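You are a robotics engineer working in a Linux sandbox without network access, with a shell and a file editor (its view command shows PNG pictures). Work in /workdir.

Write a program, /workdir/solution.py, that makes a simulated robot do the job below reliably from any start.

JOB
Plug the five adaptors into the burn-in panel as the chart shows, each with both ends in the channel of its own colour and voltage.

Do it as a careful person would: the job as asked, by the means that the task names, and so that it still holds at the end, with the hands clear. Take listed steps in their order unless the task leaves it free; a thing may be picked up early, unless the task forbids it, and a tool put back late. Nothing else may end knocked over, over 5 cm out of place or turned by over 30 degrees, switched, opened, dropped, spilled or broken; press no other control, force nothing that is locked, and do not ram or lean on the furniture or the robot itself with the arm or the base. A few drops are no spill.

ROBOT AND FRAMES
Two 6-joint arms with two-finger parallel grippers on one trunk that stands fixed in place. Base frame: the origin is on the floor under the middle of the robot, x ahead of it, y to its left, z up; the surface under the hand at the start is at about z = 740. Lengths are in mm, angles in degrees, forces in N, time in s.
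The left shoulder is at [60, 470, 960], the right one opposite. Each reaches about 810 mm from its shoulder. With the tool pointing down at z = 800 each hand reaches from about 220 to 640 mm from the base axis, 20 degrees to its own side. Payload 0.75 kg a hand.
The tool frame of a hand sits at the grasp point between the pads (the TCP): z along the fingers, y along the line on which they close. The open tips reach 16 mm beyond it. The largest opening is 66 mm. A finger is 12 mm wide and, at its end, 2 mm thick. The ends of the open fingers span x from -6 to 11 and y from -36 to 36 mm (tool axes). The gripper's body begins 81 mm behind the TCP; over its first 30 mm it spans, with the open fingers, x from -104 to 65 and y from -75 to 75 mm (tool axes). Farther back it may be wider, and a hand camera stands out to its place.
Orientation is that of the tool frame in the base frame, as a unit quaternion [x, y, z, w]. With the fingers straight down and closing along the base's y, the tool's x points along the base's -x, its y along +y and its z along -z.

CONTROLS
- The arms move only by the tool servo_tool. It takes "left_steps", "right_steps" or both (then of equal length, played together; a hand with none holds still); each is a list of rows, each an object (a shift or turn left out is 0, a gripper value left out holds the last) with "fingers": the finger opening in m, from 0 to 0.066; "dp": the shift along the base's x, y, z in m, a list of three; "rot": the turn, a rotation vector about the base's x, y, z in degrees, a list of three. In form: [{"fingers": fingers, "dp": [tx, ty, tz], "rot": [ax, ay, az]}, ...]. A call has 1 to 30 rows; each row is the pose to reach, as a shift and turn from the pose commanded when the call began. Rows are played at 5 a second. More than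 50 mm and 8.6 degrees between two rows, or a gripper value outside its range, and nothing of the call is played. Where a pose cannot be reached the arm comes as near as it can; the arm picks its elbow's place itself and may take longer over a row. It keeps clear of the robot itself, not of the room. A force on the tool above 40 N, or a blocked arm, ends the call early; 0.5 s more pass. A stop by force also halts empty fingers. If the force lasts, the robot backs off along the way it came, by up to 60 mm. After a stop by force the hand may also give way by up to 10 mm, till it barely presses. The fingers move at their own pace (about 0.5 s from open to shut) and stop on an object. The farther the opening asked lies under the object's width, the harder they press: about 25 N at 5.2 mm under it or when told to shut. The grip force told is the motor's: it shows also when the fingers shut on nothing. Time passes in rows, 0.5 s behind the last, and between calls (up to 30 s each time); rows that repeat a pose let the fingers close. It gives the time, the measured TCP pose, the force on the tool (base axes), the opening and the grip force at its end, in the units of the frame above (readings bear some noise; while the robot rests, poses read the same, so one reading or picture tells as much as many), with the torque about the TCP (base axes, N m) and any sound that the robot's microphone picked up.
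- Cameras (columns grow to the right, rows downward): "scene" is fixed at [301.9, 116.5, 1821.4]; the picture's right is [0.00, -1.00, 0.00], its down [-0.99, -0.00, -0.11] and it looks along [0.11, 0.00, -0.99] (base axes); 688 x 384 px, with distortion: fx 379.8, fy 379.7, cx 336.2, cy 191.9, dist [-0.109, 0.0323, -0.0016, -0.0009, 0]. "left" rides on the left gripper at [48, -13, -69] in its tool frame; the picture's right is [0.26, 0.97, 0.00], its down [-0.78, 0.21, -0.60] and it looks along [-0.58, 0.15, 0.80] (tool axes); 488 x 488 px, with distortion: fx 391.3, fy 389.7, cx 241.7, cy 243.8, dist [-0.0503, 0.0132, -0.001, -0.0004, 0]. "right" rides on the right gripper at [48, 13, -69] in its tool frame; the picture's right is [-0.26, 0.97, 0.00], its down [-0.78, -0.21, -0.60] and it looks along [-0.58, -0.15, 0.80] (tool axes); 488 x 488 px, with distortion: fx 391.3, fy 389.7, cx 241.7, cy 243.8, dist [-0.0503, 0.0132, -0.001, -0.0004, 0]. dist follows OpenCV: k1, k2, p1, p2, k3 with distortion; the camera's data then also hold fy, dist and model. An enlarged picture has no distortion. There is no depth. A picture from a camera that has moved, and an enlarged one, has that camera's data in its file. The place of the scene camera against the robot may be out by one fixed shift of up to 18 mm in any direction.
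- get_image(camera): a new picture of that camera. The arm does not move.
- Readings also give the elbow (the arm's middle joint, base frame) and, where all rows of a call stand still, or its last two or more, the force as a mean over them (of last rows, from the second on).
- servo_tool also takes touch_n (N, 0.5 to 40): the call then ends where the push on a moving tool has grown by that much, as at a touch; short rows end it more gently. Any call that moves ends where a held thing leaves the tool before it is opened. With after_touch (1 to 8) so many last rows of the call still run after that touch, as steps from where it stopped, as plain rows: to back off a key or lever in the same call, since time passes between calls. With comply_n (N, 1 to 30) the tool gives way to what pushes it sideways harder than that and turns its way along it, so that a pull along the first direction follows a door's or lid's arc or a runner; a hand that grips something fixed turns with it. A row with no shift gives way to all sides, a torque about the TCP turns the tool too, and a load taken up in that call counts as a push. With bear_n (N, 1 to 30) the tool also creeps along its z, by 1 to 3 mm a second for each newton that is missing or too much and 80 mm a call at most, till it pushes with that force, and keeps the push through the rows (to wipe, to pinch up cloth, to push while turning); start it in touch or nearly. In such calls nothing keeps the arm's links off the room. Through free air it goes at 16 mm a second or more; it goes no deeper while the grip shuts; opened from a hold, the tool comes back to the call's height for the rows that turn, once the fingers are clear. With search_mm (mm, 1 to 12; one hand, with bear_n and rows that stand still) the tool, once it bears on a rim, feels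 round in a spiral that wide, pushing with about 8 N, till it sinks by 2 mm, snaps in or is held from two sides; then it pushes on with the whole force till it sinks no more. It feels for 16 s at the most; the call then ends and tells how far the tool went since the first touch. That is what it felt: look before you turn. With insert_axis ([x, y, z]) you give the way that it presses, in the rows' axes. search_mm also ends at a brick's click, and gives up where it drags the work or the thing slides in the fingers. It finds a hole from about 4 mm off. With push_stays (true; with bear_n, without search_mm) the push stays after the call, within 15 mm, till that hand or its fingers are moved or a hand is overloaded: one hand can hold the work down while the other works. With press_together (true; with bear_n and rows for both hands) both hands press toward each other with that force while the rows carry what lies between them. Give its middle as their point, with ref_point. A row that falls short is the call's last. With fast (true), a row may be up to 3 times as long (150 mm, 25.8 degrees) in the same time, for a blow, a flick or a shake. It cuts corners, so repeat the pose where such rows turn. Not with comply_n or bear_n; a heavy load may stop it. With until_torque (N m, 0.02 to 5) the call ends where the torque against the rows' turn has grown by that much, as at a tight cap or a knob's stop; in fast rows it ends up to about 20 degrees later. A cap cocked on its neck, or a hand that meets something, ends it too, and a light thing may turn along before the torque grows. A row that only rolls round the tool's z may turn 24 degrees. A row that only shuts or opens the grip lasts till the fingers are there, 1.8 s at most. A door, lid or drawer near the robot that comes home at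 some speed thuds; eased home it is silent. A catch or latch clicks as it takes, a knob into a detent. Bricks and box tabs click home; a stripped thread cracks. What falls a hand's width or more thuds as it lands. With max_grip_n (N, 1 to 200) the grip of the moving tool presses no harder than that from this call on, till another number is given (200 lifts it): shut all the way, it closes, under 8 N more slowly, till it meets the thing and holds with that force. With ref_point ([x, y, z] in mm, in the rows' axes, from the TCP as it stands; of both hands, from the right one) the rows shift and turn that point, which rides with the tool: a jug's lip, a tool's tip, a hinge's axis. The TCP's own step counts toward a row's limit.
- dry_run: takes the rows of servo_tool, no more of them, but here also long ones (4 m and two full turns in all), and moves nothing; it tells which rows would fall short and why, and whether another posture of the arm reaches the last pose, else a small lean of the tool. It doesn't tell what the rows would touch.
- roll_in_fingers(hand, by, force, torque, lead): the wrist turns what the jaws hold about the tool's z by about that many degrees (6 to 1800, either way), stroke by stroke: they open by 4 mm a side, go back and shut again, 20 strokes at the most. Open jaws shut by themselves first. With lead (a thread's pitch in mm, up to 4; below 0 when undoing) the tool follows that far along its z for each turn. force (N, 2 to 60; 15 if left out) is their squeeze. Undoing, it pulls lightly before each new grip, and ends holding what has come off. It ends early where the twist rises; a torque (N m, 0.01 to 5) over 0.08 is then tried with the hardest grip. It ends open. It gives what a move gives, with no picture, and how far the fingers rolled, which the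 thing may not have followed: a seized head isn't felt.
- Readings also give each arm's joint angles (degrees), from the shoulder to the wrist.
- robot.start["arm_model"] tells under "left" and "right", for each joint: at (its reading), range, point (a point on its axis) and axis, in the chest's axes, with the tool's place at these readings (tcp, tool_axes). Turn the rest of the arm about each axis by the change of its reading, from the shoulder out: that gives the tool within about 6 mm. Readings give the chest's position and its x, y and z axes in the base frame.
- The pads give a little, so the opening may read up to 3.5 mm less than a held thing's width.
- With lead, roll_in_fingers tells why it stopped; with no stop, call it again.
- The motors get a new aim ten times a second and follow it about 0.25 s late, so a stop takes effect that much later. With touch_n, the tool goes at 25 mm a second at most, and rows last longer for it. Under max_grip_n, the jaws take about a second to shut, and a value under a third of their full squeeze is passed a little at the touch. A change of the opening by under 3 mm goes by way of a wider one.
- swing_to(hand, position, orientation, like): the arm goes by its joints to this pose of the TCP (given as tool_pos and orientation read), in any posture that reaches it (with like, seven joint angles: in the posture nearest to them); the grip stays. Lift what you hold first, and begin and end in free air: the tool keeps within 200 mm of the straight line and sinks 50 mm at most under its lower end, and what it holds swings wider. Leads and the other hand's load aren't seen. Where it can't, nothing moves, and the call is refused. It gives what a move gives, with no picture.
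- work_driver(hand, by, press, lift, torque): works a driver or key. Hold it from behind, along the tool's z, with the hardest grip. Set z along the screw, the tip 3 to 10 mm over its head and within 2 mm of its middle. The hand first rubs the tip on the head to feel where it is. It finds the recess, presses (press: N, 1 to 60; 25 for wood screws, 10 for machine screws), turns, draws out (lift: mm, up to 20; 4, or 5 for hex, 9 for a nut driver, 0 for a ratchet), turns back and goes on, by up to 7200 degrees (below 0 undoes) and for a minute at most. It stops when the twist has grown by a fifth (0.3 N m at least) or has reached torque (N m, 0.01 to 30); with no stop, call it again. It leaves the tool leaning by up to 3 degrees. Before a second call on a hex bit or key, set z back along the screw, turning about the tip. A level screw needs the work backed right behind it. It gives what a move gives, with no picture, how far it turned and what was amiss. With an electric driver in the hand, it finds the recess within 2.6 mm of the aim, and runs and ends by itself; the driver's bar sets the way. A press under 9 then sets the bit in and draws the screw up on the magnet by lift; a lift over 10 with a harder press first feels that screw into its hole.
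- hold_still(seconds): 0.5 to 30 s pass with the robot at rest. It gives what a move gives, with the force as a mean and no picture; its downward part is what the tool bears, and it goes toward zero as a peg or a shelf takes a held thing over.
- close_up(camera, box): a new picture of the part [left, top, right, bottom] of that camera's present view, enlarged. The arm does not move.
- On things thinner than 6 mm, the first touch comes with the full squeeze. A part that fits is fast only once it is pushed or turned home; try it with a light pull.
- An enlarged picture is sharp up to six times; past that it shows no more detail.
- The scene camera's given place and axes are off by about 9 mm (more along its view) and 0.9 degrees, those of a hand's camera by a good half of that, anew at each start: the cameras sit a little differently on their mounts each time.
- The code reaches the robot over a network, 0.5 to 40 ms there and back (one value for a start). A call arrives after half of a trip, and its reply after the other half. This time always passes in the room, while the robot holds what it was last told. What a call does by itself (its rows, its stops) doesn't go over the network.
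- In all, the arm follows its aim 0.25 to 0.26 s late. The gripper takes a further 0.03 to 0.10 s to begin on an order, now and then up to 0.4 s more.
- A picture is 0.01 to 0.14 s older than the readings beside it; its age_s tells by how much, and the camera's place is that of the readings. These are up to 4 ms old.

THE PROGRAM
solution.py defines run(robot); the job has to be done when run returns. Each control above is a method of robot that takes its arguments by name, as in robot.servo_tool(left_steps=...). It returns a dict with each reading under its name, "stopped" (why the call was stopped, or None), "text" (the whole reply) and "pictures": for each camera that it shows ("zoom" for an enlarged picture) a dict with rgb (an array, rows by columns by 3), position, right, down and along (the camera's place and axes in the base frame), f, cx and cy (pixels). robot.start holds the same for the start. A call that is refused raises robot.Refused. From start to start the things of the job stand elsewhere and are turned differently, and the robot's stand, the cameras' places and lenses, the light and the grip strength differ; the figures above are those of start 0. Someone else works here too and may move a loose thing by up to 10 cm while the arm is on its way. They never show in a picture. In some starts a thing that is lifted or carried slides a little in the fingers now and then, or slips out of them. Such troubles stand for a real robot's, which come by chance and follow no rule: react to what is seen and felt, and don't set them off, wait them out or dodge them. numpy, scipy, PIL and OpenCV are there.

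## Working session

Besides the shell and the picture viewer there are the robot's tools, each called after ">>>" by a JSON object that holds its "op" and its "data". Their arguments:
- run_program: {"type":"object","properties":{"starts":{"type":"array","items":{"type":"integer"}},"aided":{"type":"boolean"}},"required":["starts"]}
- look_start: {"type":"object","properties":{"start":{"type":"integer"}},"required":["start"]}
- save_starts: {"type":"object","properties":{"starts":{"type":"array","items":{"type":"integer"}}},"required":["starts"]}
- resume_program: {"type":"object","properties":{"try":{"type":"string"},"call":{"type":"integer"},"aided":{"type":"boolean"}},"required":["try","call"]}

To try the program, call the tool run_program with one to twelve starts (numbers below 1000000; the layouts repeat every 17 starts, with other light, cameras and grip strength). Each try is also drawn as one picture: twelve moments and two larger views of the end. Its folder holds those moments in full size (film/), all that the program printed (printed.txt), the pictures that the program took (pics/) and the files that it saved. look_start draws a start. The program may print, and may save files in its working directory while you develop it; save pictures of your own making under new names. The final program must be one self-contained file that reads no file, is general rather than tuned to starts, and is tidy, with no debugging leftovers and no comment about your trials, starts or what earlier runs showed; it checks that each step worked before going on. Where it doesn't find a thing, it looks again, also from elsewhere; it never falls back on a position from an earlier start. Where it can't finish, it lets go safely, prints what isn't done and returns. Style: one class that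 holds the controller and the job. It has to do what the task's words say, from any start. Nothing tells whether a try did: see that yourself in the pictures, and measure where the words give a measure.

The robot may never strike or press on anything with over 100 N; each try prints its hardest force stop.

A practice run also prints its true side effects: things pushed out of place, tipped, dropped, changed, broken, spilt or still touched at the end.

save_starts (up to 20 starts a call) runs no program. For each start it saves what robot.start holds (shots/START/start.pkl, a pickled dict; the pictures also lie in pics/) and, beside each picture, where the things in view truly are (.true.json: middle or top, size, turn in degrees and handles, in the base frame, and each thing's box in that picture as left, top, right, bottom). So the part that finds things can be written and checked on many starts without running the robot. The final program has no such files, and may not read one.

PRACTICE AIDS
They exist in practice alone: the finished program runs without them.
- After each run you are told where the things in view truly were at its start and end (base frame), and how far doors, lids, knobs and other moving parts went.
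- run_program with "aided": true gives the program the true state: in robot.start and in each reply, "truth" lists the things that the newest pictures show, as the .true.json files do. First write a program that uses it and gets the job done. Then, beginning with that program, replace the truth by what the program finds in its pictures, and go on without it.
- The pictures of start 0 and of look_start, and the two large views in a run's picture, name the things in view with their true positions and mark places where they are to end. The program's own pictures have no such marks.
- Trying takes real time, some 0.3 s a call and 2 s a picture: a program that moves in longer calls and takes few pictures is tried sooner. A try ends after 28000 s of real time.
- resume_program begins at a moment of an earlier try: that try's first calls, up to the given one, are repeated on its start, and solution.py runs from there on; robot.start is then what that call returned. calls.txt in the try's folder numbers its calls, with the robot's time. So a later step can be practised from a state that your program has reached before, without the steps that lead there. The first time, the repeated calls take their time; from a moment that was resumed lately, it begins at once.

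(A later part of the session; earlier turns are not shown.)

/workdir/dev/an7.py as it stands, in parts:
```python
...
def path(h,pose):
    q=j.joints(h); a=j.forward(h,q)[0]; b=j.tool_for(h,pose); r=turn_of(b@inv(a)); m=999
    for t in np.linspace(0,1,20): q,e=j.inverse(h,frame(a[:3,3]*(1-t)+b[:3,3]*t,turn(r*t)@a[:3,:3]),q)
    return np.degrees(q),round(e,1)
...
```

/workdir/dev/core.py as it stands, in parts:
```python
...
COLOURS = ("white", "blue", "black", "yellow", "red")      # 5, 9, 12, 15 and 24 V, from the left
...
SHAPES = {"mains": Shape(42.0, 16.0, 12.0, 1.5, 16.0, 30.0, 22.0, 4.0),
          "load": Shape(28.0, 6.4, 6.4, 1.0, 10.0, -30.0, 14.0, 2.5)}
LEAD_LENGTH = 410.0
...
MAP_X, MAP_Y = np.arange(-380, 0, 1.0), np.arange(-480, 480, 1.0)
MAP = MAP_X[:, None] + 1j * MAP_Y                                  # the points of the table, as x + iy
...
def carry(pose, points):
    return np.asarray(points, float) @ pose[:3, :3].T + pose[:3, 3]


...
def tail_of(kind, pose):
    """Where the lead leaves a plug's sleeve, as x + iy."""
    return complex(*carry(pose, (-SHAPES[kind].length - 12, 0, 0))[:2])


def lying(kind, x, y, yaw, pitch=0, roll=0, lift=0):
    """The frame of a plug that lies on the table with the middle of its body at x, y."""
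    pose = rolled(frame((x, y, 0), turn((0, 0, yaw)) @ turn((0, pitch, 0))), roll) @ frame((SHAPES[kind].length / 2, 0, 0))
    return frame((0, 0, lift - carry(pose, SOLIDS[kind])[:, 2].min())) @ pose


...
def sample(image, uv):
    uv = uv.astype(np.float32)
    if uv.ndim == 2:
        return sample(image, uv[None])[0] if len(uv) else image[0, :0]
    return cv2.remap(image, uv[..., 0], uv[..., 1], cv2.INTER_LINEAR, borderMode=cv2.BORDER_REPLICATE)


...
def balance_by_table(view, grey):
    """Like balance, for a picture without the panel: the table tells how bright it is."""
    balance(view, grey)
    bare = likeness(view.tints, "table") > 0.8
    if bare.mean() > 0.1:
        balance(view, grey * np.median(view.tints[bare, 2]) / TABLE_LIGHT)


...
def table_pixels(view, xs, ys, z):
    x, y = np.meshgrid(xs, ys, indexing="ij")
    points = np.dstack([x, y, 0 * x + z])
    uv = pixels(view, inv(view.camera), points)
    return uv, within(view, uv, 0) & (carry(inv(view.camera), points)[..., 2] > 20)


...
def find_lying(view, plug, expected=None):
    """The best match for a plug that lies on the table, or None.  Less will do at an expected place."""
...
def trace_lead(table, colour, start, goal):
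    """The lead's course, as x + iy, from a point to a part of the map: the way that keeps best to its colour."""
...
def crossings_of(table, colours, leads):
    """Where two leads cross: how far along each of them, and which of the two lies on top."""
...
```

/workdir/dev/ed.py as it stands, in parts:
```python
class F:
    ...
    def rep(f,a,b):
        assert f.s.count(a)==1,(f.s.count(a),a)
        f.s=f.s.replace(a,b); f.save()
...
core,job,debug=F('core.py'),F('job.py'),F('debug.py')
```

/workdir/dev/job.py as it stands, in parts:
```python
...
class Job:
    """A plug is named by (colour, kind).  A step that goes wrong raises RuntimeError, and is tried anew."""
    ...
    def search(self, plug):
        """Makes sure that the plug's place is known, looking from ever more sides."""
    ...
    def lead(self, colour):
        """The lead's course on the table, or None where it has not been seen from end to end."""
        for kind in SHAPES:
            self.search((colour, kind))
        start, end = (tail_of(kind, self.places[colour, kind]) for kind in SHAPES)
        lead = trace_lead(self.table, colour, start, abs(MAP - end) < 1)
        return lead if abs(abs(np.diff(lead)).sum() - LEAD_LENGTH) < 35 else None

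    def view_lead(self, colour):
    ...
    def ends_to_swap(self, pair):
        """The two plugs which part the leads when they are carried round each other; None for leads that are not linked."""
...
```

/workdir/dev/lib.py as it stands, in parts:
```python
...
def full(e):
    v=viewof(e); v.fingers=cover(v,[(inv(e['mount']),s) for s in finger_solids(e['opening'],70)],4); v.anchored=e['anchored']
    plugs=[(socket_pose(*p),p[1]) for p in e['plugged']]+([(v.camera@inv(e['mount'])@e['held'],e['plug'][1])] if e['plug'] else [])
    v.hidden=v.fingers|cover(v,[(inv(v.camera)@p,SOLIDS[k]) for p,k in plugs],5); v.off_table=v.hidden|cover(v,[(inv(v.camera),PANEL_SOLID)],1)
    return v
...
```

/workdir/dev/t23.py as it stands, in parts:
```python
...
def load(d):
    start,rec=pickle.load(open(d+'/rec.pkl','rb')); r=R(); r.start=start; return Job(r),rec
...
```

```bash
cd /workdir/dev; grep -v ' \. ' ../runs/039_start2030/trace.txt | grep -v 'look' | sed 's/fit x \[[^]]*\]//' | cut -c1-190 | sed -n 1,170p
```

```text
    0  calibrate left
    0  calibrate right
    0  recover 
    0  survey 230
    5   MISS right [-200. -420.  190.] [-2.  -4.2  5.5] [ 0.7  0.4 -0.3] [31.1, -2.9, 0.0, 114.1, 4.3, 67.6, 28.4]
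    7  places whim(-117 133 12 y24) blum(-86 239 12 y-6) blul(-91 188 7 y-5)
    7  survey 80
   10  places whim(-117 133 12 y24) blum(-86 239 12 y-6) blul(-91 188 6 y-6) whil(-91 87 6 y19) redm(-70 30 12 y14)
   10  survey -70
   13  places whim(-117 133 12 y24) blum(-86 239 12 y-6) blul(-91 188 6 y-6) whil(-91 87 6 y19) redm(-70 30 12 y14) blam(-87 -114 12 y-28) blal(-114 -159 7 y-30) redl(-57 -20 6 y15)
   13  survey -180
   16   MISS left [-200.  270.  190.] [ 0.9 -0.8  6.9] [-0.8 -0.3  0.6] [14.9, -8.2, 0.0, 120.1, -4.0, 67.6, 15.0]
   19  places whim(-117 133 12 y24) blum(-86 239 12 y-6) blul(-91 188 6 y-6) whil(-91 87 6 y19) redm(-70 30 12 y14) blam(-87 -115 12 y-28) blal(-114 -160 7 y-31) redl(-57 -20 6 y15) yelm(-79
   19  survey -310
   21  places whim(-117 133 12 y24) blum(-86 239 12 y-6) blul(-91 188 6 y-6) whil(-91 87 6 y19) redm(-70 30 12 y14) blam(-87 -115 12 y-28) blal(-114 -160 7 y-31) redl(-57 -20 6 y15) yelm(-79
   21  view_lead yellow
   21   survey -193.4 -255 205 -16
   24  view_lead black
   24   survey -53.3 -255 205 -16
   30  view_lead red
   30   survey -37.2 -255 205 -16
   33  ends_to_swap -> black mains red load
   33  carry_round black mains red load
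   33   free_spot -> (-142 40 12 y-16)
   33   pick_up left black mains 15
   37    MISS left [-131.   -84.9   71.4] [-6.4  2.5 -4.4] [ 0.   1.  -0.7] [51.7, 36.6, 0.0, 83.4, -7.2, 45.5, 26.8]
   37    found  n 50 share 0.68 shown 1.00 (-87 -115 12 y-29) score 2.41
   42    grip 30.6 [-22.2   0.   -4.8]
   42   lay_down left (-142 40 12 y-16)
   46    held [-21.1   0.1  -4.7] (-144 38 37 y-15)
   51    found  n 60 share 0.80 shown 1.00 (-137 40 13 y-14 p5 r1) score 2.49
   51   free_spot -> (-223 68 6 y29)
   51   pick_up left red load 24
   53    found  n 47 share 0.89 shown 1.00 (-57 -20 6 y14) score 2.60
   57    grip 11.5 [-13.6   0.   -3.6]
   57   lay_down left (-223 68 6 y29)
   62    MISS left [-234.8   61.1   24.8] [2.6 1.  6.9] [ 0.1 -0.8 -0. ] [61.9, 26.3, 0.0, 115.1, -37.8, 48.5, 116.3]
   62    held [-14.5   0.   -2.5] (-225 70 33 y30)
   66    found  n 44 share 0.90 shown 1.00 (-224 76 6 y65 p5 r0) score 2.56
   66   free_spot -> (-136 -88 12 y-29)
   66   pick_up left black mains 18
   69    found  n 68 share 0.91 shown 1.00 (-132 42 14 y0 p5 r1) score 2.33
   73    grip 30.7 [-22.7   0.   -4.8]
   73   lay_down left (-136 -88 12 y-29)
   77    MISS left [-155.5  -77.4   29.2] [ 0.6  4.9 -8.4] [0.5 0.7 0.1] [55.3, 39.8, 0.0, 88.3, -17.8, 38.9, 35.7]
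   77    measure_hold -> False
   77    held [-22.7   0.   -4.8] (-134 -84 27 y-28)
   81    found  n 48 share 0.66 shown 1.00 (-132 -90 12 y-32) score 2.37
   81   free_spot -> (-63 -22 6 y14)
   81   pick_up left red load 24
   86    MISS left [-243.8   33.    65.3] [ 0.6 -2.1  6. ] [ 2.3 -0.6 -0.8] [59.3, 29.2, 0.0, 97.8, -16.1, 68.7, 128.2]
   86    found  n 45 share 0.88 shown 1.00 (-223 75 6 y70) score 2.60
   89    grip 11.6 [-12.8   0.   -4.4]
   89   lay_down left (-63 -22 6 y14)
   94    held [-12.3  -0.2  -4.1] (-62 -22 30 y14)
   95    MISS left [-75.  -24.8   9.6] [-2.2  4.9 -3.6] [ 0.7  0.7 -0.1] [50.6, 46.7, 0.0, 81.5, -37.6, 45.7, 87.6]
   99    MISS left [-113.7  -35.3   62.5] [-3.1  2.8 -4.8] [0.6 0.9 0.5] [55.4, 38.0, 0.0, 87.3, -37.2, 49.4, 90.5]
   99    found  n 28 share 0.55 shown 1.00 (-59 -20 7 y8) score 2.07
   99  view_lead red
   99   survey -27.8 -255 205 -16
  102  view_lead black
  102   survey -36.0 -255 205 -16
  104   survey -36.0 -280 205 -28
  107   survey 34.0 -255 205 -16
  110   survey -106.0 -255 205 -16
  114  ends_to_swap -> red load black mains
  114  carry_round red load black mains
  114   free_spot -> (-221 -81 6 y-61)
  114   pick_up left red load 18
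  119    found  n 34 share 0.63 shown 1.00 (-59 -19 7 y11) score 2.11
  126    grip 11.2 [-13.5   0.   -0.2]
  126   lay_down left (-221 -81 6 y-61)
  130    held [-12.   -0.    3.2] (-219 -74 33 y-58)
  135    found  n 48 share 0.86 shown 1.00 (-215 -76 7 y-75) score 2.61
  135   free_spot -> (-208 -131 12 y-31)
  135   pick_up left black mains 24
  138    found  n 40 share 0.56 shown 1.00 (-132 -90 12 y-33) score 2.26
  143    grip 30.7 [-21.   0.  -4.]
  143   lay_down left (-208 -131 12 y-31)
  146    held [-20.6   0.1  -3.3] (-208 -131 32 y-32)
  151    MISS left [-257.2 -100.5   65.3] [ 0.5 -6.3  4.2] [-0.4 -0.1 -0.7] [69.2, 29.6, 0.0, 98.2, -27.0, 38.2, 53.9]
  151    found  n 57 share 0.74 shown 1.00 (-209 -134 17 y-32 p3 r17) score 2.37
  151   free_spot -> (-113 -28 6 y10)
  151   pick_up left red load 15
  157    found  n 39 share 0.68 shown 1.00 (-229 -82 7 y-81) score 2.33
  161    grip 13.2 [-12.8   0.   -1.6]
  161   lay_down left (-113 -28 6 y10)
  167    held [-13.6  -0.1  -1.9] (-117 -29 25 y9 p4 r0)
  171    found  n 48 share 0.89 shown 1.00 (-114 -25 7 y-11) score 2.70
  171   free_spot -> (-176 -58 12 y-31)
  171   pick_up left black mains 18
  174    found None
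  175    found None
  177    MISS left [-272.4 -136.1   67.7] [-0.8  5.5 -4.1] [ 0.9  0.2 -0.3] [75.5, 42.8, 0.0, 74.4, -28.5, 67.6, 49.1]
  177    found None
  177    TROUBLE the plug is not where it was
  177   recover 
  177   survey -180
  180    MISS left [-200.  270.  190.] [-0.1 -7.2  9.4] [-0.7 -0.7  1. ] [16.5, -7.7, 0.0, 118.3, -3.9, 68.8, 16.1]
  182   tug black mains
  182    survey -97.3 -255 205 -16
  188     MISS left [-255.   -97.3  205. ] [ 0.9  0.3 -6.9] [ 1.  -0.3 -0.4] [56.9, 40.0, 0.0, 50.2, 9.5, 101.9, 54.4]
  188    best_pinch -> left (-148 -127 0 y130 p4 r180) (-248 -65 8 y90 p4 r180)
  192    MISS left [-158.5 -114.2   67. ] [-5.2  3.9 -5.3] [0.1 1.5 0.1] [55.4, 45.6, 0.0, 66.1, -4.4, 64.7, 6.5]
  202    survey -97.3
  207     MISS left [-195.   -97.3  170. ] [ 2.8 -5.5  0. ] [ 0.  -0.5  0.6] [57.6, 38.1, 0.0, 58.5, -4.2, 84.6, 55.8]
  207   survey -70
  210   survey -180
  214    MISS left [-200.  270.  190.] [-1.1 -5.   8.8] [-1.1 -0.   0.4] [15.5, -8.4, 0.0, 120.0, -3.6, 68.0, 14.9]
  216    MISS right [-195. -180.  170.] [-1.6  0.9 -6.4] [-0.7 -0.   0.9] [58.0, 29.9, 0.0, 73.2, -2.8, 71.9, 57.0]
  216   survey 80
  221   survey -310
  226   survey 230
  230   survey -110 -140
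  234    MISS left [-140. -110.  170.] [  2.5  -0.8 -10.1] [ 0.8 -0.2 -0.2] [54.1, 50.5, 0.0, 37.4, -5.8, 93.5, 50.6]
  234   survey 10 -140
  237    MISS left [-140.   10.  170.] [2.8 5.  1.9] [0.4 0.4 0.5] [45.5, 25.2, 0.0, 80.2, -7.6, 74.3, 46.9]
  237   survey -240 -140
  242    MISS right [-140. -240.  170.] [ 0.7  1.4 -6.1] [-0.1  0.1  0.8] [48.3, 26.7, 0.0, 78.8, -2.3, 68.5, 47.8]
  242   survey 160 -140
  246   survey -380 -140
  250   survey 320 -140
  253   survey -30 -255 205 -16
  256   tug black mains
  256    survey -31.1 -255 205 -16
  259    best_pinch -> left (-109 -66 0 y-158 p4 r180) (-215 -54 8 y-90 p4 r180)
  263    MISS left [-124.5  -72.3   67. ] [-5.7  1.1 -4.5] [ 0.8  0.1 -0.7] [50.9, 49.1, 0.0, 59.2, -6.9, 75.4, 73.1]
  265    MISS left [-112.7  -61.9   25.9] [ 1.5  6.4 -2.6] [0.2 0.2 0.7] [48.8, 51.4, 0.0, 62.6, -8.1, 67.8, 72.5]
  273    survey -31.1
  279   survey -70
  281   survey 80
  283   survey -180
  289    MISS right [-195. -180.  170.] [ 1.6  1.5 -6.2] [-0.7 -0.2  0.7] [57.8, 30.2, 0.0, 72.8, -3.6, 71.7, 57.4]
  289   survey 230
  292    MISS right [-200. -420.  190.] [ 3.1 -1.2  5.7] [ 0.3 -0.3 -0.6] [31.7, -2.1, 0.0, 113.1, 3.3, 67.0, 30.5]
  293   survey -310
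  296   survey 10 -140
  302    MISS left [-140.   10.  170.] [-1.8  2.  -7. ] [ 0.7  0.3 -0.8] [45.6, 26.0, 0.0, 80.4, -5.7, 74.4, 43.4]
  302   survey -110 -140
  305    MISS left [-140. -110.  170.] [-0.8  0.3 -6.4] [ 0.8  0.1 -0.1] [54.6, 49.4, 0.0, 39.0, -7.2, 92.8, 51.9]
  305   survey 160 -140
  308    MISS left [-140.  160.  170.] [1.7 1.9 6. ] [-0.8  0.1  0.7] [29.4, 7.8, 0.0, 105.3, -6.7, 63.7, 31.5]
  308   survey -240 -140
  313   survey -380 -140
  315   survey 320 -140
  319   survey -30 -255 205 -16
  322   free_spot -> (-132 -89 12 y-31)
  322   pick_up left black mains 21
  330    MISS left [-219.1  -67.3   66.4] [ 2.2 -2.6 25. ] [ 2.1 -0.5 -1.1] [52.9, 71.8, 0.0, 16.3, 8.3, 126.6, 155.3]
  330    found None
  332    MISS left [-237.5  -72.    72.5] [-0.9  4.1 -8.2] [1.3 0.6 0.4] [53.8, 63.3, 0.0, 38.6, 9.9, 112.6, 155.2]
  332    found None
  334    MISS left [-200.6  -62.6   60.3] [-2.6  3.9 -4.9] [0.7 0.7 0.6] [50.4, 70.7, 0.0, 25.2, 8.8, 118.5, 152.8]
  334    found None
  334    TROUBLE the plug is not where it was
  334   recover 
  336    MISS left [-176.8  -83.4  112.9] [-24.8  31.7 -17. ] [ 1.5  0.8 -0.5] [50.1, 69.8, 0.0, 20.1, 8.5, 126.3, 153.2]
  336   survey -70
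  340    MISS left [-160.   -60.9  112. ] [-1.2  0.5  3.6] [ 0.4  3.  -0.1] [54.0, 35.9, 0.0, 73.4, -9.7, 70.6, 56.1]
  341   survey 80
  344   survey -180
  348   survey 230
  352   survey -310
  356   survey 10 -140
  360   survey -110 -140
  363   survey 160 -140
  366   survey -240 -140
  371    MISS right [-140. -240.  170.] [ 2.3  1.3 -5.7] [-0.2  0.1  0.7] [48.1, 26.9, 0.0, 78.4, -2.2, 68.7, 47.6]
  371   survey 320 -140
  373    MISS right [-200. -420.  190.] [2.8 4.1 3.5] [ 0.1 -0.1 -0.7] [32.7, -1.5, 0.0, 112.9, 2.6, 66.3, 32.0]
```

```bash
cd /workdir/dev; cat q.py; grep 'look' ../runs/039_start2030/trace.txt | awk '$1>=20 && $1<=335' | cut -c1-110
```

```text
exec(open('lib.py').read())
# q.py size cols run:idx,idx ...   (mosaics after these looks)
ims=[]
for a in sys.argv[3:]:
    d,idx=a.split(':'); L=getlog(d); idx=[int(i)%len(L) for i in idx.split(',')]
    for i in idx:
        e=L[i]; im=cv2.resize(cv2.rotate(cv2.imdecode(e['pic']['rgb'],1)[:,:,::-1],cv2.ROTATE_180),(int(sys.argv[1]),)*2,interpolation=cv2.INTER_AREA)
        cv2.putText(im,f"{d[9:]}:{i} {e['hand'][0]} {e['tag']} {e['time']:.0f}s",(3,14),0,.5,(255,0,255),1); ims.append(im)
sheet(ims,int(sys.argv[2]))
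   21   look 4 r 113 1.0  [-194.6 -309.6  171. ] d [-0.4  1.   0.7] [-0.   0.7  0.3]
   24    look 5 r 234 1.0  [-256.1 -192.6  204.5] d [ 0.3 -1.2 -0.2] [-0.4 -0.7 -0.8]
   30    look 6 l 376 0.99  [-253.1  -55.8  203. ] d [ 0.8 -1.1  1.6] [-0.8 -0.2 -0.8]
   33    look 7 l 365 0.99  [-251.6  -38.   204.3] d [ 0.2 -0.8 -0.2] [-0. -0. -0.]
   37    look 8 l 306 1.0  [-134.8  -76.9   69.4] d [2.6 5.5 2.4] [-0.3 -2.7  3.3]
   39    look 9 l 149 1.0  [-113.7  -98.9   30.5] d [-0.9 -0.6 -1.2] [-0.2  0.5 -0.2]
   46     look 10 l 108 1.0  [-164.3   43.9   31.9] d [-2.2  0.3 -1.9] [0.4 0.  0.8]
   51    look 11 l 313 1.0  [-185.1   52.5   73.1] d [ 0.7 -0.2  1. ] [-0.2  0.2 -0.5]
   53    look 12 l 235 1.0  [-111.4  -28.8   52.9] d [-3.2  0.2 -4.6] [-0.3  3.6 -0.4]
   55    look 13 l 86 1.0  [-80.6 -24.2  26.1] d [-0.1  0.9  0.1] [0.1 0.2 0.3]
   62     look 14 l 90 0.98  [-237.3   62.4   30.7] d [-5.1  0.3 -1.1] [0.4 2.  1. ]
   66    look 15 l 318 0.98  [-271.5   39.4   57.7] d [-1.1  0.5 -2. ] [ 0.7  0.4 -0.3]
   69    look 16 l 306 1.0  [-180.4   48.5   81. ] d [ 8.8 -1.6  7.2] [-4.1 -4.2  0.3]
   70    look 17 l 151 1.0  [-160.6   42.4   35.2] d [-0.4  0.4 -0.7] [-0.4  1.1 -0.5]
   77     look 18 l 109 1.0  [-154.3  -73.3   22.4] d [ 0.6 -0.8  1.6] [-0.3 -1.6  0.8]
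   81    look 19 l 370 1.0  [-185.8  -68.2   70.6] d [ 0.3 -0.2  0.2] [-0.1 -0.  -0.6]
   86    look 20 l 77 0.95  [-247.6   27.8   64.7] d [-4.3 -3.  -6.6] [-3.8  5.8  0.5]
   87    look 21 l 0 0.0 UNANCHORED [-230.8   54.6   28. ] d [0. 0. 0.] [-0.  0. -0.]
   94     look 22 l 35 0.9  [-74.2 -25.4  26.7] d [0.3 4.2 4.8] [-2.8 -1.4 -0.5]
   99    look 23 l 254 1.0  [-116.5  -32.3   53.9] d [ 0.2  0.2 -3.8] [ 0.8 -1.1 -0. ]
  102    look 24 l 425 1.0  [-246.3  -35.2  211.6] d [ 3.9 -5.5  4.8] [-2.8 -2.  -1.3]
  104    look 25 l 366 0.99  [-254.3  -36.4  207.1] d [ 0.  -0.1  0. ] [-0.1  0.2 -0.3]
  107    look 26 l 0 0.0 UNANCHORED [-277.4  -35.9  205.8] d [0. 0. 0.] [-0. -0. -0.]
  110    look 27 l 365 0.99  [-256.8   33.4  204.1] d [ 0.2 -0.5 -1. ] [ 0.  -0.6  0.3]
  114    look 28 l 348 1.0  [-257.2 -105.8  201.8] d [-0.8  1.   1.1] [-0.1  0.9 -0.7]
  119    look 29 l 215 1.0  [-109.9  -19.3   60.9] d [-1.3  3.8 -3.5] [0.5 0.8 2.8]
  121    look 30 l 74 1.0  [-80.4 -19.6  26.7] d [0.6 0.5 0.5] [ 0.1 -0.1  0.2]
  130     look 31 l 52 1.0  [-225.2  -64.2   35.2] d [ 3.3 -0.3  7.2] [-3.3 -4.2  2.4]
  135    look 32 l 220 0.97  [-242.3  -41.7   69.6] d [ 1.2  0.4 -1.1] [-0.2 -0.2 -0.5]
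  138    look 33 l 385 1.0  [-190.3  -56.9   63. ] d [-3.1  0.6 -1.8] [-0.7  2.8 -1. ]
  139    look 34 l 240 1.0  [-157.6  -67.3   31.2] d [-1.1  0.9 -0.1] [0.2 0.4 0. ]
  146     look 35 l 176 1.0  [-225.6 -120.    28.2] d [-2.  -0.8 -1.1] [ 0.3  1.  -0.3]
  151    look 36 l 326 1.0  [-256.9 -107.5   69.2] d [-0.2 -0.6 -0.3] [-0.   0.1 -0.2]
  157    look 37 l 174 0.97  [-222.1  -35.5   73.5] d [8.4 0.2 2.9] [-2.8 -4.5  1.2]
  159    look 38 l 0 0.0 UNANCHORED [-234.2  -62.    29.6] d [0. 0. 0.] [0. 0. 0.]
  167     look 39 l 50 1.0  [-130.6  -30.9   24. ] d [-4.1 -2.1 -4.3] [-4.2  4.1 -1. ]
  171    look 40 l 287 1.0  [-158.   -32.5   67.3] d [-2.8  0.8 -0.4] [-0.2  0.7 -0.7]
  174    look 41 l 292 1.0  [-264.2 -115.6   69. ] d [-3.9  0.9 -2.9] [-0.6 -0.1 -1. ]
  175    look 42 l 326 1.0  [-251.4 -107.1   80.4] d [ 0.4  0.2 -0.6] [ 0.  -0.2 -0.1]
  177    look 43 l 257 1.0  [-273.5 -130.7   63.6] d [-0.2 -0.1  0.1] [ 0.1  0.2 -0.1]
  182    look 44 r 303 1.0  [-194.6 -179.4  164.4] d [-0.1  0.1 -0.5] [-0.  -0.1  0.6]
  188     look 45 l 384 0.99  [-249.1 -101.3  203.2] d [ 5.  -4.3  5.1] [-1.1  0.1 -1.6]
  192    look 46 l 161 1.0  [-162.3 -108.3   62.3] d [1.5 2.  0.7] [-1.9 -3.5  2.3]
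  194    look 47 l 31 1.0  [-152.  -124.9   23.9] d [ 0.5 -0.4 -0.6] [-0.1 -0.  -0.1]
  207     look 48 l 368 1.0  [-194.4 -103.5  169.1] d [-2.2 -0.8 -0.9] [-1.   3.9 -1.2]
  210    look 49 l 361 1.0  [-194.2  -70.5  173.6] d [-0.6  0.  -0.4] [-0.   0.1  0.3]
  216    look 50 r 302 1.0  [-196.5 -179.   163.8] d [0.2 0.1 0.2] [-0. -0.  0.]
  221    look 51 l 348 1.0  [-196.4   81.2  170.3] d [ 0.6  0.7 -0.4] [-0.1 -1.   0.6]
  226    look 52 r 127 1.0  [-194.9 -308.6  169.9] d [-0.7  0.9  0.8] [0.2 0.8 0.3]
  230    look 53 l 253 1.0  [-192.   230.6  170.8] d [3.2 0.8 0.5] [ 0.4 -1.8  0.3]
  234    look 54 l 261 1.0  [-139.2 -111.7  161.2] d [-1.8 -1.   1.3] [-0.6  2.3 -1.7]
  237    look 55 l 273 1.0  [-137.3   15.2  170.5] d [-0.1  0.2 -1.4] [ 0.2 -0.4  1.1]
  242    look 56 r 197 1.0  [-140.1 -239.1  163.4] d [-0.8 -0.5 -0.5] [-0.1 -0.2 -0.2]
  246    look 57 l 280 1.0  [-139.6  158.6  169.3] d [ 1.2  1.3 -0. ] [ 0.1 -1.3  0.4]
  250    look 58 r 12 1.0 UNANCHORED [-138.3 -377.4  171.6] d [0. 0. 0.] [-0.  0. -0.]
  253    look 59 l 102 1.0  [-136.9  322.9  170.1] d [2.4 3.2 0.5] [ 1.  -2.   0.4]
  256    look 60 l 279 1.0  [-257.8  -34.7  200.3] d [-4.  -6.5  0.6] [-2.2  3.5 -1.3]
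  259     look 61 l 358 0.99  [-253.3  -31.7  203.6] d [-0.3 -0.3 -0. ] [0.2 0.5 0. ]
  263    look 62 l 240 0.99  [-129.4  -68.9   61.6] d [ 0.8  2.3 -0.8] [0.3 1.8 1.3]
  265    look 63 l 48 1.0  [-109.9  -55.3   22. ] d [ 1.3  0.3 -1.3] [ 0.4 -0.4  0.7]
  279     look 64 l 349 1.0  [-198.3  -33.1  172.9] d [-3.3 -1.2  1.2] [-0.6 -1.1 -0.6]
  281    look 65 l 360 1.0  [-195.3  -70.1  167.9] d [-0.   0.2 -0.2] [-0.1  0.2 -0.3]
  283    look 66 l 349 1.0  [-193.3   79.9  174.7] d [1.  0.2 0.2] [-0.1 -0.8  0.6]
  289    look 67 r 295 1.0  [-191.7 -179.1  163.4] d [ 1.7 -0.6 -0.4] [-0.1 -0.6 -0.1]
  293    look 68 l 255 1.0  [-192.   230.5  171.3] d [3.1 1.5 0.1] [ 0.4 -1.8  0.2]
  296    look 69 r 127 1.0  [-196.1 -307.2  171.8] d [-0.6  0.9  1. ] [0.2 0.8 0.2]
  302    look 70 l 271 1.0  [-144.5   11.3  162.8] d [-2.7 -0.7 -0.2] [-0.5  1.7 -0.6]
  305    look 71 l 264 1.0  [-140.7 -110.   163.4] d [ 0.1 -0.3 -0.2] [ 0.1  0.9 -0.9]
  308    look 72 l 279 1.0  [-136.1  163.2  176.7] d [2.2 1.3 0.7] [ 0.2 -2.   1.3]
  313    look 73 r 198 1.0  [-141.6 -237.5  164.6] d [-0.9 -0.5 -0.5] [-0.1 -0.1 -0.1]
  315    look 74 r 11 1.0 UNANCHORED [-138.2 -382.7  170.1] d [0. 0. 0.] [-0. -0. -0.]
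  319    look 75 l 102 1.0  [-136.3  322.   170.8] d [1.7 3.2 0. ] [ 0.9 -2.   0.3]
  322    look 76 l 274 1.0  [-258.8  -32.9  202. ] d [-3.8 -6.6  1. ] [-2.1  3.5 -1.2]
  330    look 77 l 0 0.0 UNANCHORED [-216.9  -69.9   91.4] d [0. 0. 0.] [-0. -0.  0.]
  332    look 78 l 0 0.0 UNANCHORED [-238.4  -67.9   64.3] d [0. 0. 0.] [-0.  0.  0.]
  334    look 79 l 0 0.0 UNANCHORED [-203.3  -58.7   55.4] d [0. 0. 0.] [-0. -0. -0.]
```

```bash
cd /workdir/dev; python q.py 440 4 039_start2030:7,25,28,36,40,42,45,48,60,64,76,78
```

```text
(no output)
```

View /workdir/v/a.png

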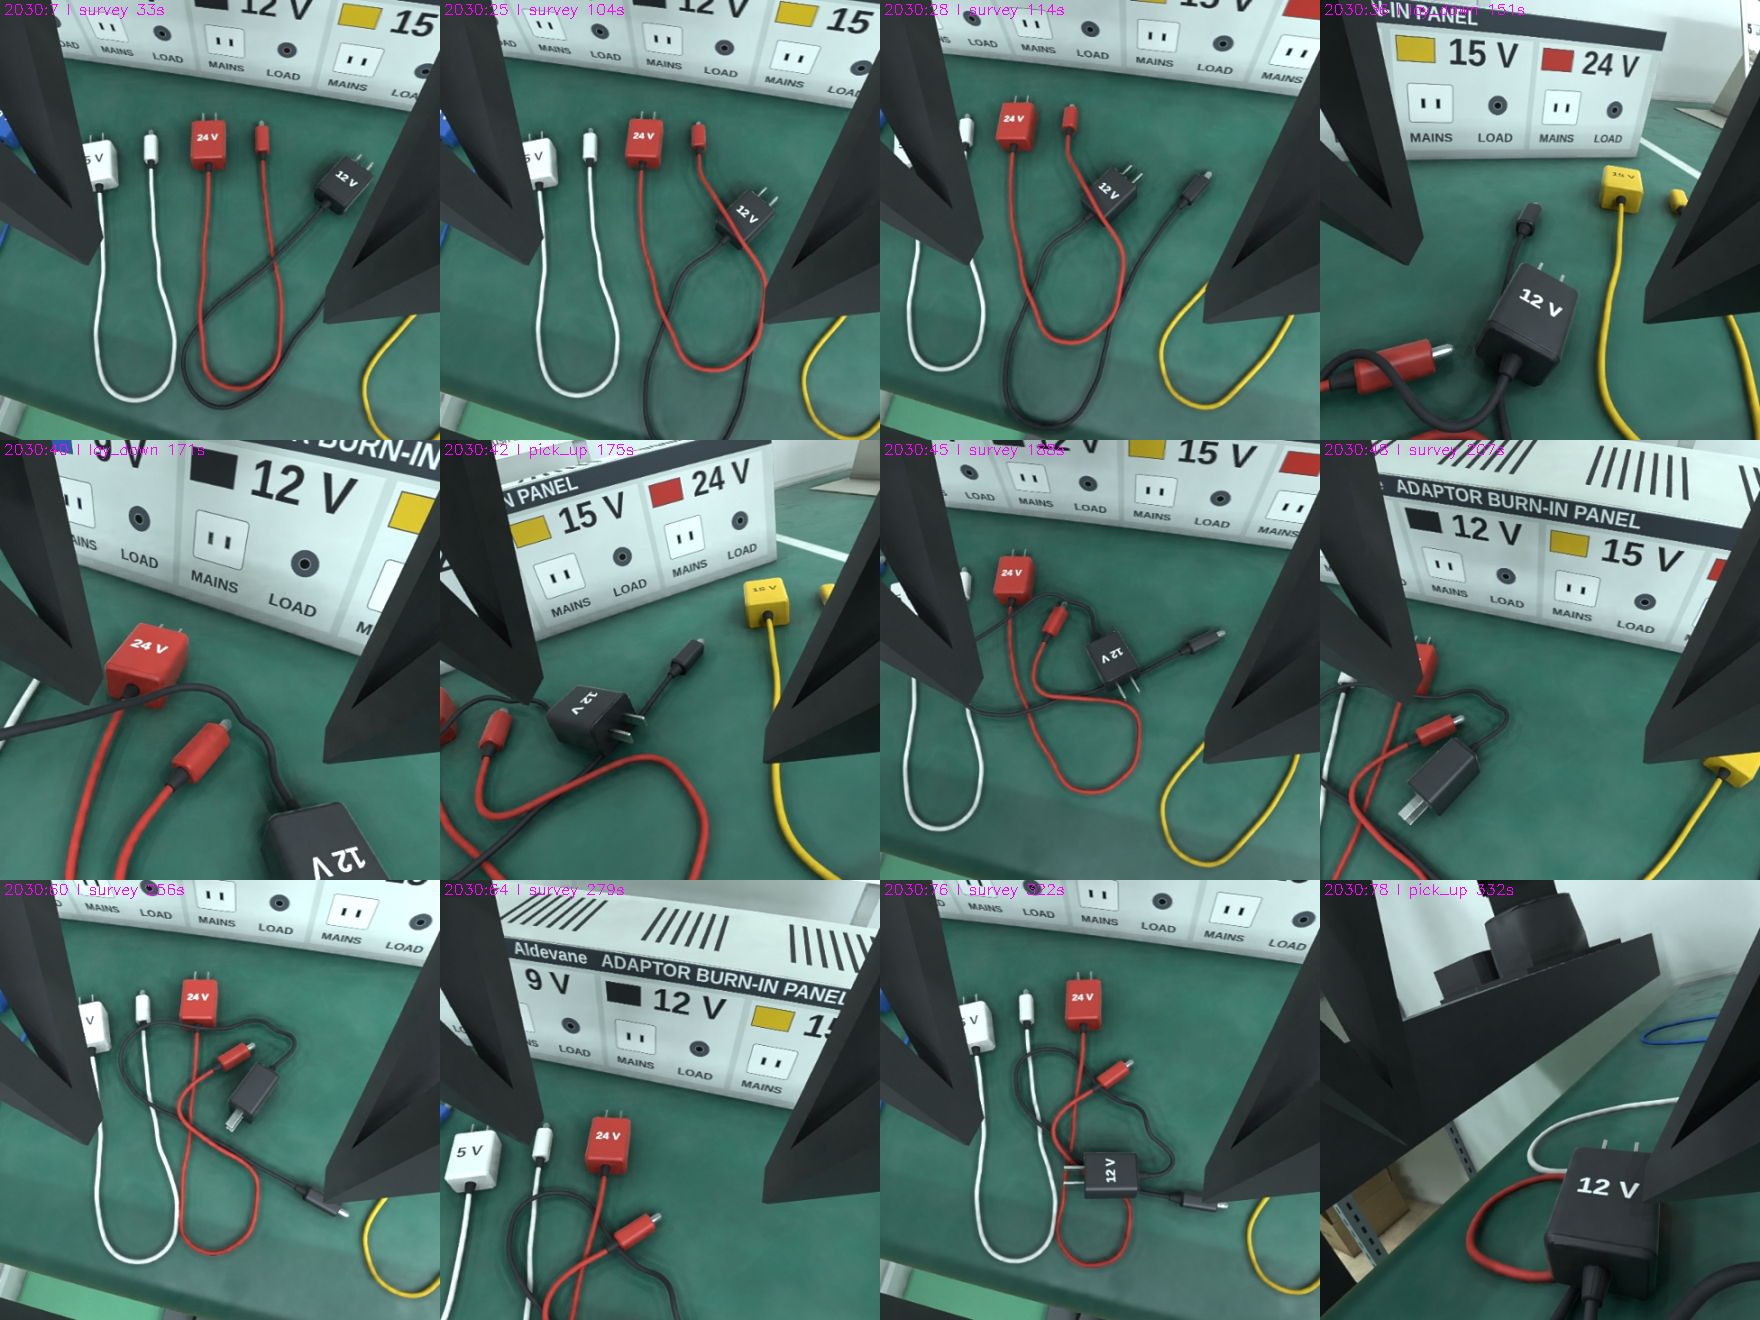

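```bash
cd /workdir/runs; grep -H 'ends_to_swap ->' */trace.txt | awk -F'[:/]' '{split($1,a,"start"); print a[2]%17, $1, $3}' | sort -n | cut -c1-120; cat ../dev/lib.py; cat ../dev/x_loops.py | head -40
```

```text
0 016_start0    35  ends_to_swap -> blue load white mains
0 018_start17    36  ends_to_swap -> blue load white mains
0 022_start51    39  ends_to_swap -> blue load white mains
0 029_start1003    41  ends_to_swap -> blue load white mains
0 030_start1003    42  ends_to_swap -> blue load white mains
0 031_start2006    45  ends_to_swap -> blue load white mains
0 038_start2023    39  ends_to_swap -> blue load white mains
2 018_start19    35  ends_to_swap -> white mains blue load
2 021_start36    35  ends_to_swap -> white mains blue load
2 022_start53    38  ends_to_swap -> white mains blue load
2 029_start1005    40  ends_to_swap -> white mains blue load
2 030_start1005    40  ends_to_swap -> white mains blue load
2 037_start2008    45  ends_to_swap -> white mains blue load
2 038_start2025    39  ends_to_swap -> white mains blue load
7 016_start7    29  ends_to_swap -> black mains red load
7 018_start24    29  ends_to_swap -> black mains red load
7 022_start58    32  ends_to_swap -> black mains red load
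7 028_start1027    34  ends_to_swap -> black mains red load
7 031_start1010    60  ends_to_swap -> black mains red load
7 037_start1010    43  ends_to_swap -> black mains red load
7 037_start2013    38  ends_to_swap -> black mains red load
7 037_start2013   120  ends_to_swap -> red load black mains
7 038_start2013    31  ends_to_swap -> black mains red load
7 039_start2030    33  ends_to_swap -> black mains red load
7 039_start2030   114  ends_to_swap -> red load black mains
8 016_start8    33  ends_to_swap -> red mains white load
8 018_start25    32  ends_to_swap -> red mains white load
8 022_start59    35  ends_to_swap -> red mains white load
8 028_start1045    39  ends_to_swap -> red mains white load
8 028_start1079    36  ends_to_swap -> red mains white load
8 030_start1011    38  ends_to_swap -> red mains white load
8 037_start2014    43  ends_to_swap -> red mains white load
8 039_start2031    37  ends_to_swap -> red mains white load
9 016_start9    34  ends_to_swap -> white load red mains
9 018_start26    32  ends_to_swap -> white load red mains
9 022_start60    35  ends_to_swap -> white load red mains
9 037_start2015    39  ends_to_swap -> white load red mains
9 039_start2032    35  ends_to_swap -> white load red mains
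15 016_start15    24  ends_to_swap -> yellow mains black load
15 018_start32    24  ends_to_swap -> yellow mains black load
15 021_start49    23  ends_to_swap -> yellow mains black load
15 028_start1052    26  ends_to_swap -> yellow mains black load
15 029_start1001    26  ends_to_swap -> yellow mains black load
15 030_start1001    27  ends_to_swap -> yellow mains black load
15 031_start1018    30  ends_to_swap -> yellow mains black load
15 031_start1069    31  ends_to_swap -> yellow mains black load
15 031_start2004    30  ends_to_swap -> yellow mains black load
15 038_start2021    25  ends_to_swap -> yellow mains black load
15 039_start2038    35  ends_to_swap -> yellow mains black load
exec(open('core.py').read())
import pickle,glob
np.set_printoptions(suppress=True,precision=2,linewidth=220)
def getlog(pre): return pickle.load(open(sorted(glob.glob('../runs/'+pre+'*'))[-1]+'/log.pkl','rb'))
def viewof(e):
    v=make_view(dict(e['pic'],rgb=cv2.imdecode(e['pic']['rgb'],1))); v.camera=e['camera']; balance(v,e['grey']); return v
def draw(v,to_cam,solids,im=None,col=(255,0,255),s=1):
    im=cv2.resize((255*(v.rgb.clip(0,255)/255)**.6)[:,:,::-1].astype(np.uint8),None,fx=s,fy=s,interpolation=cv2.INTER_CUBIC) if im is None else im
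    for sol in solids:
        for u in pixels(v,to_cam,outline(v,to_cam,sol,6)[0]): cv2.circle(im,tuple(int(round(a*s+(s-1)/2)) for a in u),1,col,-1)
    return im
import sys
def full(e):
    v=viewof(e); v.fingers=cover(v,[(inv(e['mount']),s) for s in finger_solids(e['opening'],70)],4); v.anchored=e['anchored']
    plugs=[(socket_pose(*p),p[1]) for p in e['plugged']]+([(v.camera@inv(e['mount'])@e['held'],e['plug'][1])] if e['plug'] else [])
    v.hidden=v.fingers|cover(v,[(inv(v.camera)@p,SOLIDS[k]) for p,k in plugs],5); v.off_table=v.hidden|cover(v,[(inv(v.camera),PANEL_SOLID)],1)
    return v
def crop(v,pose,kind,marks=None,size=400,solids=None,gamma=.6):
    T=inv(v.camera)@pose; c=pixels(v,T,[-SHAPES[kind].length/2,0,0]); r=SHAPES[kind].length*1.05*v.lens[0,0]/norm(carry(T,[-SHAPES[kind].length/2,0,0])); s=size/2/r
    M=np.array([[-s,0,size/2+s*c[0]],[0,-s,size/2+s*c[1]]])
    im=cv2.warpAffine((255*(v.rgb.clip(0,255)/255)**gamma)[:,:,::-1].astype(np.uint8),M,(size,size),flags=cv2.INTER_CUBIC)
    for sol in solids or [SOLIDS[kind]]:
        for u in pixels(v,T,outline(v,T,sol,5)[0]): cv2.circle(im,tuple(int(round(a)) for a in M@np.r_[u,1]),1,(255,0,255),-1)
    if marks is not None:
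        for u in marks: cv2.circle(im,tuple(int(round(a)) for a in M@np.r_[u,1]),1,(0,255,0),-1)
    return im
def sheet(ims,cols,name='a'):
    while len(ims)%cols: ims.append(ims[0]*0)
    cv2.imwrite(f'../v/{name}.png',np.vstack([np.hstack(ims[i:i+cols]) for i in range(0,len(ims),cols)]))
def cone(kind,r0,r1,l):
    a=np.arange(16)*np.pi/8
    return np.vstack([np.c_[0*a+x-SHAPES[kind].length,r*np.cos(a),r*np.sin(a)] for x,r in((0,r0),(-l,r1))])


def EXPERIMENT(j):
    for hand in HANDS: j.calibrate(hand)
    for y in SURVEY: j.survey(y)
    colours = sorted(COLOURS, key=lambda colour: j.places.get((colour, "mains"), np.eye(4))[1, 3])
    for count, colour in enumerate(colours):
        j.attempt(colour + " lead", j.view_lead, colour)
        for other in colours[max(count - 2, 0):count]:
            j.attempt(f"{colour} and {other} leads", j.part_leads, (colour, other))
```

```bash
cd /workdir/dev; cat ed.py; cat > e50.py <<'EOF'
from ed import *
core.rep('''def lying(kind, x, y''','''def spine_of(kind, pose):
    """The way from a plug's tip to its tail, as x + iy."""
    return np.linspace(complex(*carry(pose, (SHAPES[kind].pins, 0, 0))[:2]), tail_of(kind, pose), 50, endpoint=False)


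def lying(kind, x, y''')
job.rep('''        """The lead's course on the table, or None where it has not been seen from end to end."""''',
'''        """The lead's course on the table from tip to tip, or None where it has not been seen all along."""''')
job.rep('''        return lead if abs(abs(np.diff(lead)).sum() - LEAD_LENGTH) < 35 else None
''','''        first, last = (spine_of(kind, self.places[colour, kind]) for kind in SHAPES)
        return np.r_[first, lead, last[::-1]] if abs(abs(np.diff(lead)).sum() - LEAD_LENGTH) < 35 else None
''')
EOF
python e50.py; diff core.py core_v10.py; diff job.py job_v10.py
cat > t40.py <<'EOF'
exec(open('lib.py').read()); exec(open('job.py').read())
import re,os
from multiprocessing import Pool
def old(self,colour):
    start, end = (tail_of(kind, self.places[colour, kind]) for kind in SHAPES)
    lead = trace_lead(self.table, colour, start, abs(MAP - end) < 1)
    return lead if abs(abs(np.diff(lead)).sum() - LEAD_LENGTH) < 35 else None
def work(d):
    T=open(d+'/trace.txt').read().split('\n'); L=pickle.load(open(d+'/log.pkl','rb'))
    marks=[]; n=-1
    for l in T:
        m=re.match(r'\s*\d+\s+look (\d+)',l)
        if m: n=int(m.group(1))
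        if 'ends_to_swap ->' in l: marks.append(n)
        if re.search('clear_lane|plug_in',l): marks.append(n); break
    j=Job.__new__(Job); j.table=np.full((*MAP.shape,3),-1,np.float32); j.search=lambda p: None; out=[]
    for i,e in enumerate(L[:marks[-1]+1]):
        v=full(e)
        if not e['anchored']: balance_by_table(v,e['grey'])
        uv,shown=table_pixels(v,MAP_X,MAP_Y,2); shown&=sample(v.off_table,uv)==0; j.table[shown]=sample(v.tints,uv)[shown]
        if i in marks:
            j.places=dict(e['places'])
            if e['tag']=='survey':
                for p in product(COLOURS,SHAPES):
                    f=find_lying(v,p,j.places.get(p))
                    if f: j.places[p]=f.pose
            if len(j.places)<10: out.append(f'{d[8:]} {i} places {len(j.places)}'); continue
            cs=sorted(COLOURS,key=lambda c:j.places[c,'mains'][1,3])
            new={c:Job.lead(j,c) for c in cs}; ol={c:old(j,c) for c in cs}
            for a in range(5):
                for b in range(max(a-2,0),a):
                    pair=(cs[a],cs[b]); r=[]
                    for S in(ol,new):
                        j.lead=S.get; r.append(j.ends_to_swap(pair)); 
                        if all(S[c] is not None for c in pair): r.append(''.join(map(str,crossings_of(j.table,pair,[S[c] for c in pair])[1])))
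                    del j.lead
                    if len(r)==4 and (r[0] or r[2] or r[1]!=r[3]): out.append(f'{d[8:]} {i}{" last" if i==marks[-1] else ""} {pair} {r} {"DIFF" if r[0]!=r[2] else ""}')
                    if len(r)<4: out.append(f'{d[8:]} {i} {pair} unseen')
    return out
if __name__=='__main__':
    ds=[d for d in sorted(glob.glob('../runs/0*')) if int(d[8:11])>=28 and os.path.exists(d+'/log.pkl') and 'ends_to_swap ->' in open(d+'/trace.txt').read() and 'plug_in' in open(d+'/trace.txt').read()]
    with Pool(4) as p:
        for o in p.map(work,ds): print('\n'.join(o))
EOF
nproc; time OMP_NUM_THREADS=1 python t40.py 2>&1 | grep -v unseen | cut -c1-220
```

```text
class F:
    def __init__(f,name): f.name=name; f.s=open(name).read()
    def rep(f,a,b):
        assert f.s.count(a)==1,(f.s.count(a),a)
        f.s=f.s.replace(a,b); f.save()
    def between(f,a,b,new):
        i=f.s.index(a); j=f.s.index(b,i); f.s=f.s[:i]+new+f.s[j:]; f.save()
    def save(f): open(f.name,'w').write(f.s)
core,job,debug=F('core.py'),F('job.py'),F('debug.py')
110,114d109
< def spine_of(kind, pose):
<     """The way from a plug's tip to its tail, as x + iy."""
<     return np.linspace(complex(*carry(pose, (SHAPES[kind].pins, 0, 0))[:2]), tail_of(kind, pose), 50, endpoint=False)
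< 
< 
637c637
<         """The lead's course on the table from tip to tip, or None where it has not been seen all along."""
---
>         """The lead's course on the table, or None where it has not been seen from end to end."""
642,643c642
<         first, last = (spine_of(kind, self.places[colour, kind]) for kind in SHAPES)
<         return np.r_[first, lead, last[::-1]] if abs(abs(np.diff(lead)).sum() - LEAD_LENGTH) < 35 else None
---
>         return lead if abs(abs(np.diff(lead)).sum() - LEAD_LENGTH) < 35 else None
2
028_start1027 7 ('red', 'black') [(('black', 'mains'), ('red', 'load')), '01', (('black', 'mains'), ('red', 'load')), '01'] 
028_start1045 8 ('white', 'red') [(('red', 'mains'), ('white', 'load')), '01', (('red', 'mains'), ('white', 'load')), '01'] 
028_start1052 6 ('black', 'yellow') [(('yellow', 'mains'), ('black', 'load')), '01', (('yellow', 'mains'), ('black', 'load')), '01'] 
028_start1079 8 ('white', 'red') [(('red', 'mains'), ('white', 'load')), '01', (('red', 'mains'), ('white', 'load')), '01'] 
029_start1001 6 ('black', 'yellow') [(('yellow', 'mains'), ('black', 'load')), '01', (('yellow', 'mains'), ('black', 'load')), '01'] 
029_start1003 9 ('blue', 'white') [(('blue', 'load'), ('white', 'mains')), '10', (('blue', 'load'), ('white', 'mains')), '10'] 
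029_start1005 9 ('blue', 'white') [(('white', 'mains'), ('blue', 'load')), '01', (('white', 'mains'), ('blue', 'load')), '01'] 
030_start1001 6 ('black', 'yellow') [(('yellow', 'mains'), ('black', 'load')), '01', (('yellow', 'mains'), ('black', 'load')), '01'] 
030_start1003 9 ('blue', 'white') [(('blue', 'load'), ('white', 'mains')), '10', (('blue', 'load'), ('white', 'mains')), '10'] 
030_start1005 9 ('blue', 'white') [(('white', 'mains'), ('blue', 'load')), '01', (('white', 'mains'), ('blue', 'load')), '01'] 
030_start1011 8 ('white', 'red') [(('red', 'mains'), ('white', 'load')), '01', (('red', 'mains'), ('white', 'load')), '01'] 
031_start1010 10 ('red', 'black') [(('black', 'mains'), ('red', 'load')), '01', (('black', 'mains'), ('red', 'load')), '01'] 
031_start1018 6 ('black', 'yellow') [(('yellow', 'mains'), ('black', 'load')), '01', (('yellow', 'mains'), ('black', 'load')), '01'] 
031_start1069 6 ('black', 'yellow') [(('yellow', 'mains'), ('black', 'load')), '01', (('yellow', 'mains'), ('black', 'load')), '01'] 
031_start2004 6 ('black', 'yellow') [(('yellow', 'mains'), ('black', 'load')), '01', (('yellow', 'mains'), ('black', 'load')), '01'] 
031_start2006 9 ('blue', 'white') [(('blue', 'load'), ('white', 'mains')), '10', (('blue', 'load'), ('white', 'mains')), '10'] 
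037_start1010 7 ('red', 'black') [(('black', 'mains'), ('red', 'load')), '01', (('black', 'mains'), ('red', 'load')), '01'] 
037_start2008 9 ('blue', 'white') [(('white', 'mains'), ('blue', 'load')), '01', (('white', 'mains'), ('blue', 'load')), '01'] 
037_start2013 7 ('red', 'black') [(('black', 'mains'), ('red', 'load')), '01', (('black', 'mains'), ('red', 'load')), '01'] 
037_start2013 26 ('red', 'black') [(('red', 'load'), ('black', 'mains')), '0', None, '00'] DIFF
037_start2013 46 last ('red', 'black') [(('black', 'mains'), ('red', 'load')), '01', (('black', 'mains'), ('red', 'load')), '01'] 
037_start2014 8 ('white', 'red') [(('red', 'mains'), ('white', 'load')), '01', (('red', 'mains'), ('white', 'load')), '01'] 
037_start2015 8 ('white', 'red') [(('white', 'load'), ('red', 'mains')), '10', (('white', 'load'), ('red', 'mains')), '10'] 
038_start2013 7 ('red', 'black') [(('black', 'mains'), ('red', 'load')), '01', (('black', 'mains'), ('red', 'load')), '01'] 
038_start2021 6 ('black', 'yellow') [(('yellow', 'mains'), ('black', 'load')), '01', (('yellow', 'mains'), ('black', 'load')), '01'] 
038_start2023 9 ('blue', 'white') [(('blue', 'load'), ('white', 'mains')), '10', (('blue', 'load'), ('white', 'mains')), '10'] 
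038_start2025 9 ('blue', 'white') [(('white', 'mains'), ('blue', 'load')), '01', (('white', 'mains'), ('blue', 'load')), '01'] 
039_start2030 7 ('red', 'black') [(('black', 'mains'), ('red', 'load')), '01', (('black', 'mains'), ('red', 'load')), '01'] 
039_start2030 28 ('red', 'black') [(('red', 'load'), ('black', 'mains')), '0', None, '00'] DIFF
039_start2031 8 ('white', 'red') [(('red', 'mains'), ('white', 'load')), '01', (('red', 'mains'), ('white', 'load')), '01'] 
039_start2032 8 ('white', 'red') [(('white', 'load'), ('red', 'mains')), '10', (('white', 'load'), ('red', 'mains')), '10'] 
039_start2038 7 ('black', 'yellow') [(('yellow', 'mains'), ('black', 'load')), '01', (('yellow', 'mains'), ('black', 'load')), '01'] 
real	3m20.021s
user	5m46.080s
sys	0m11.310s
```

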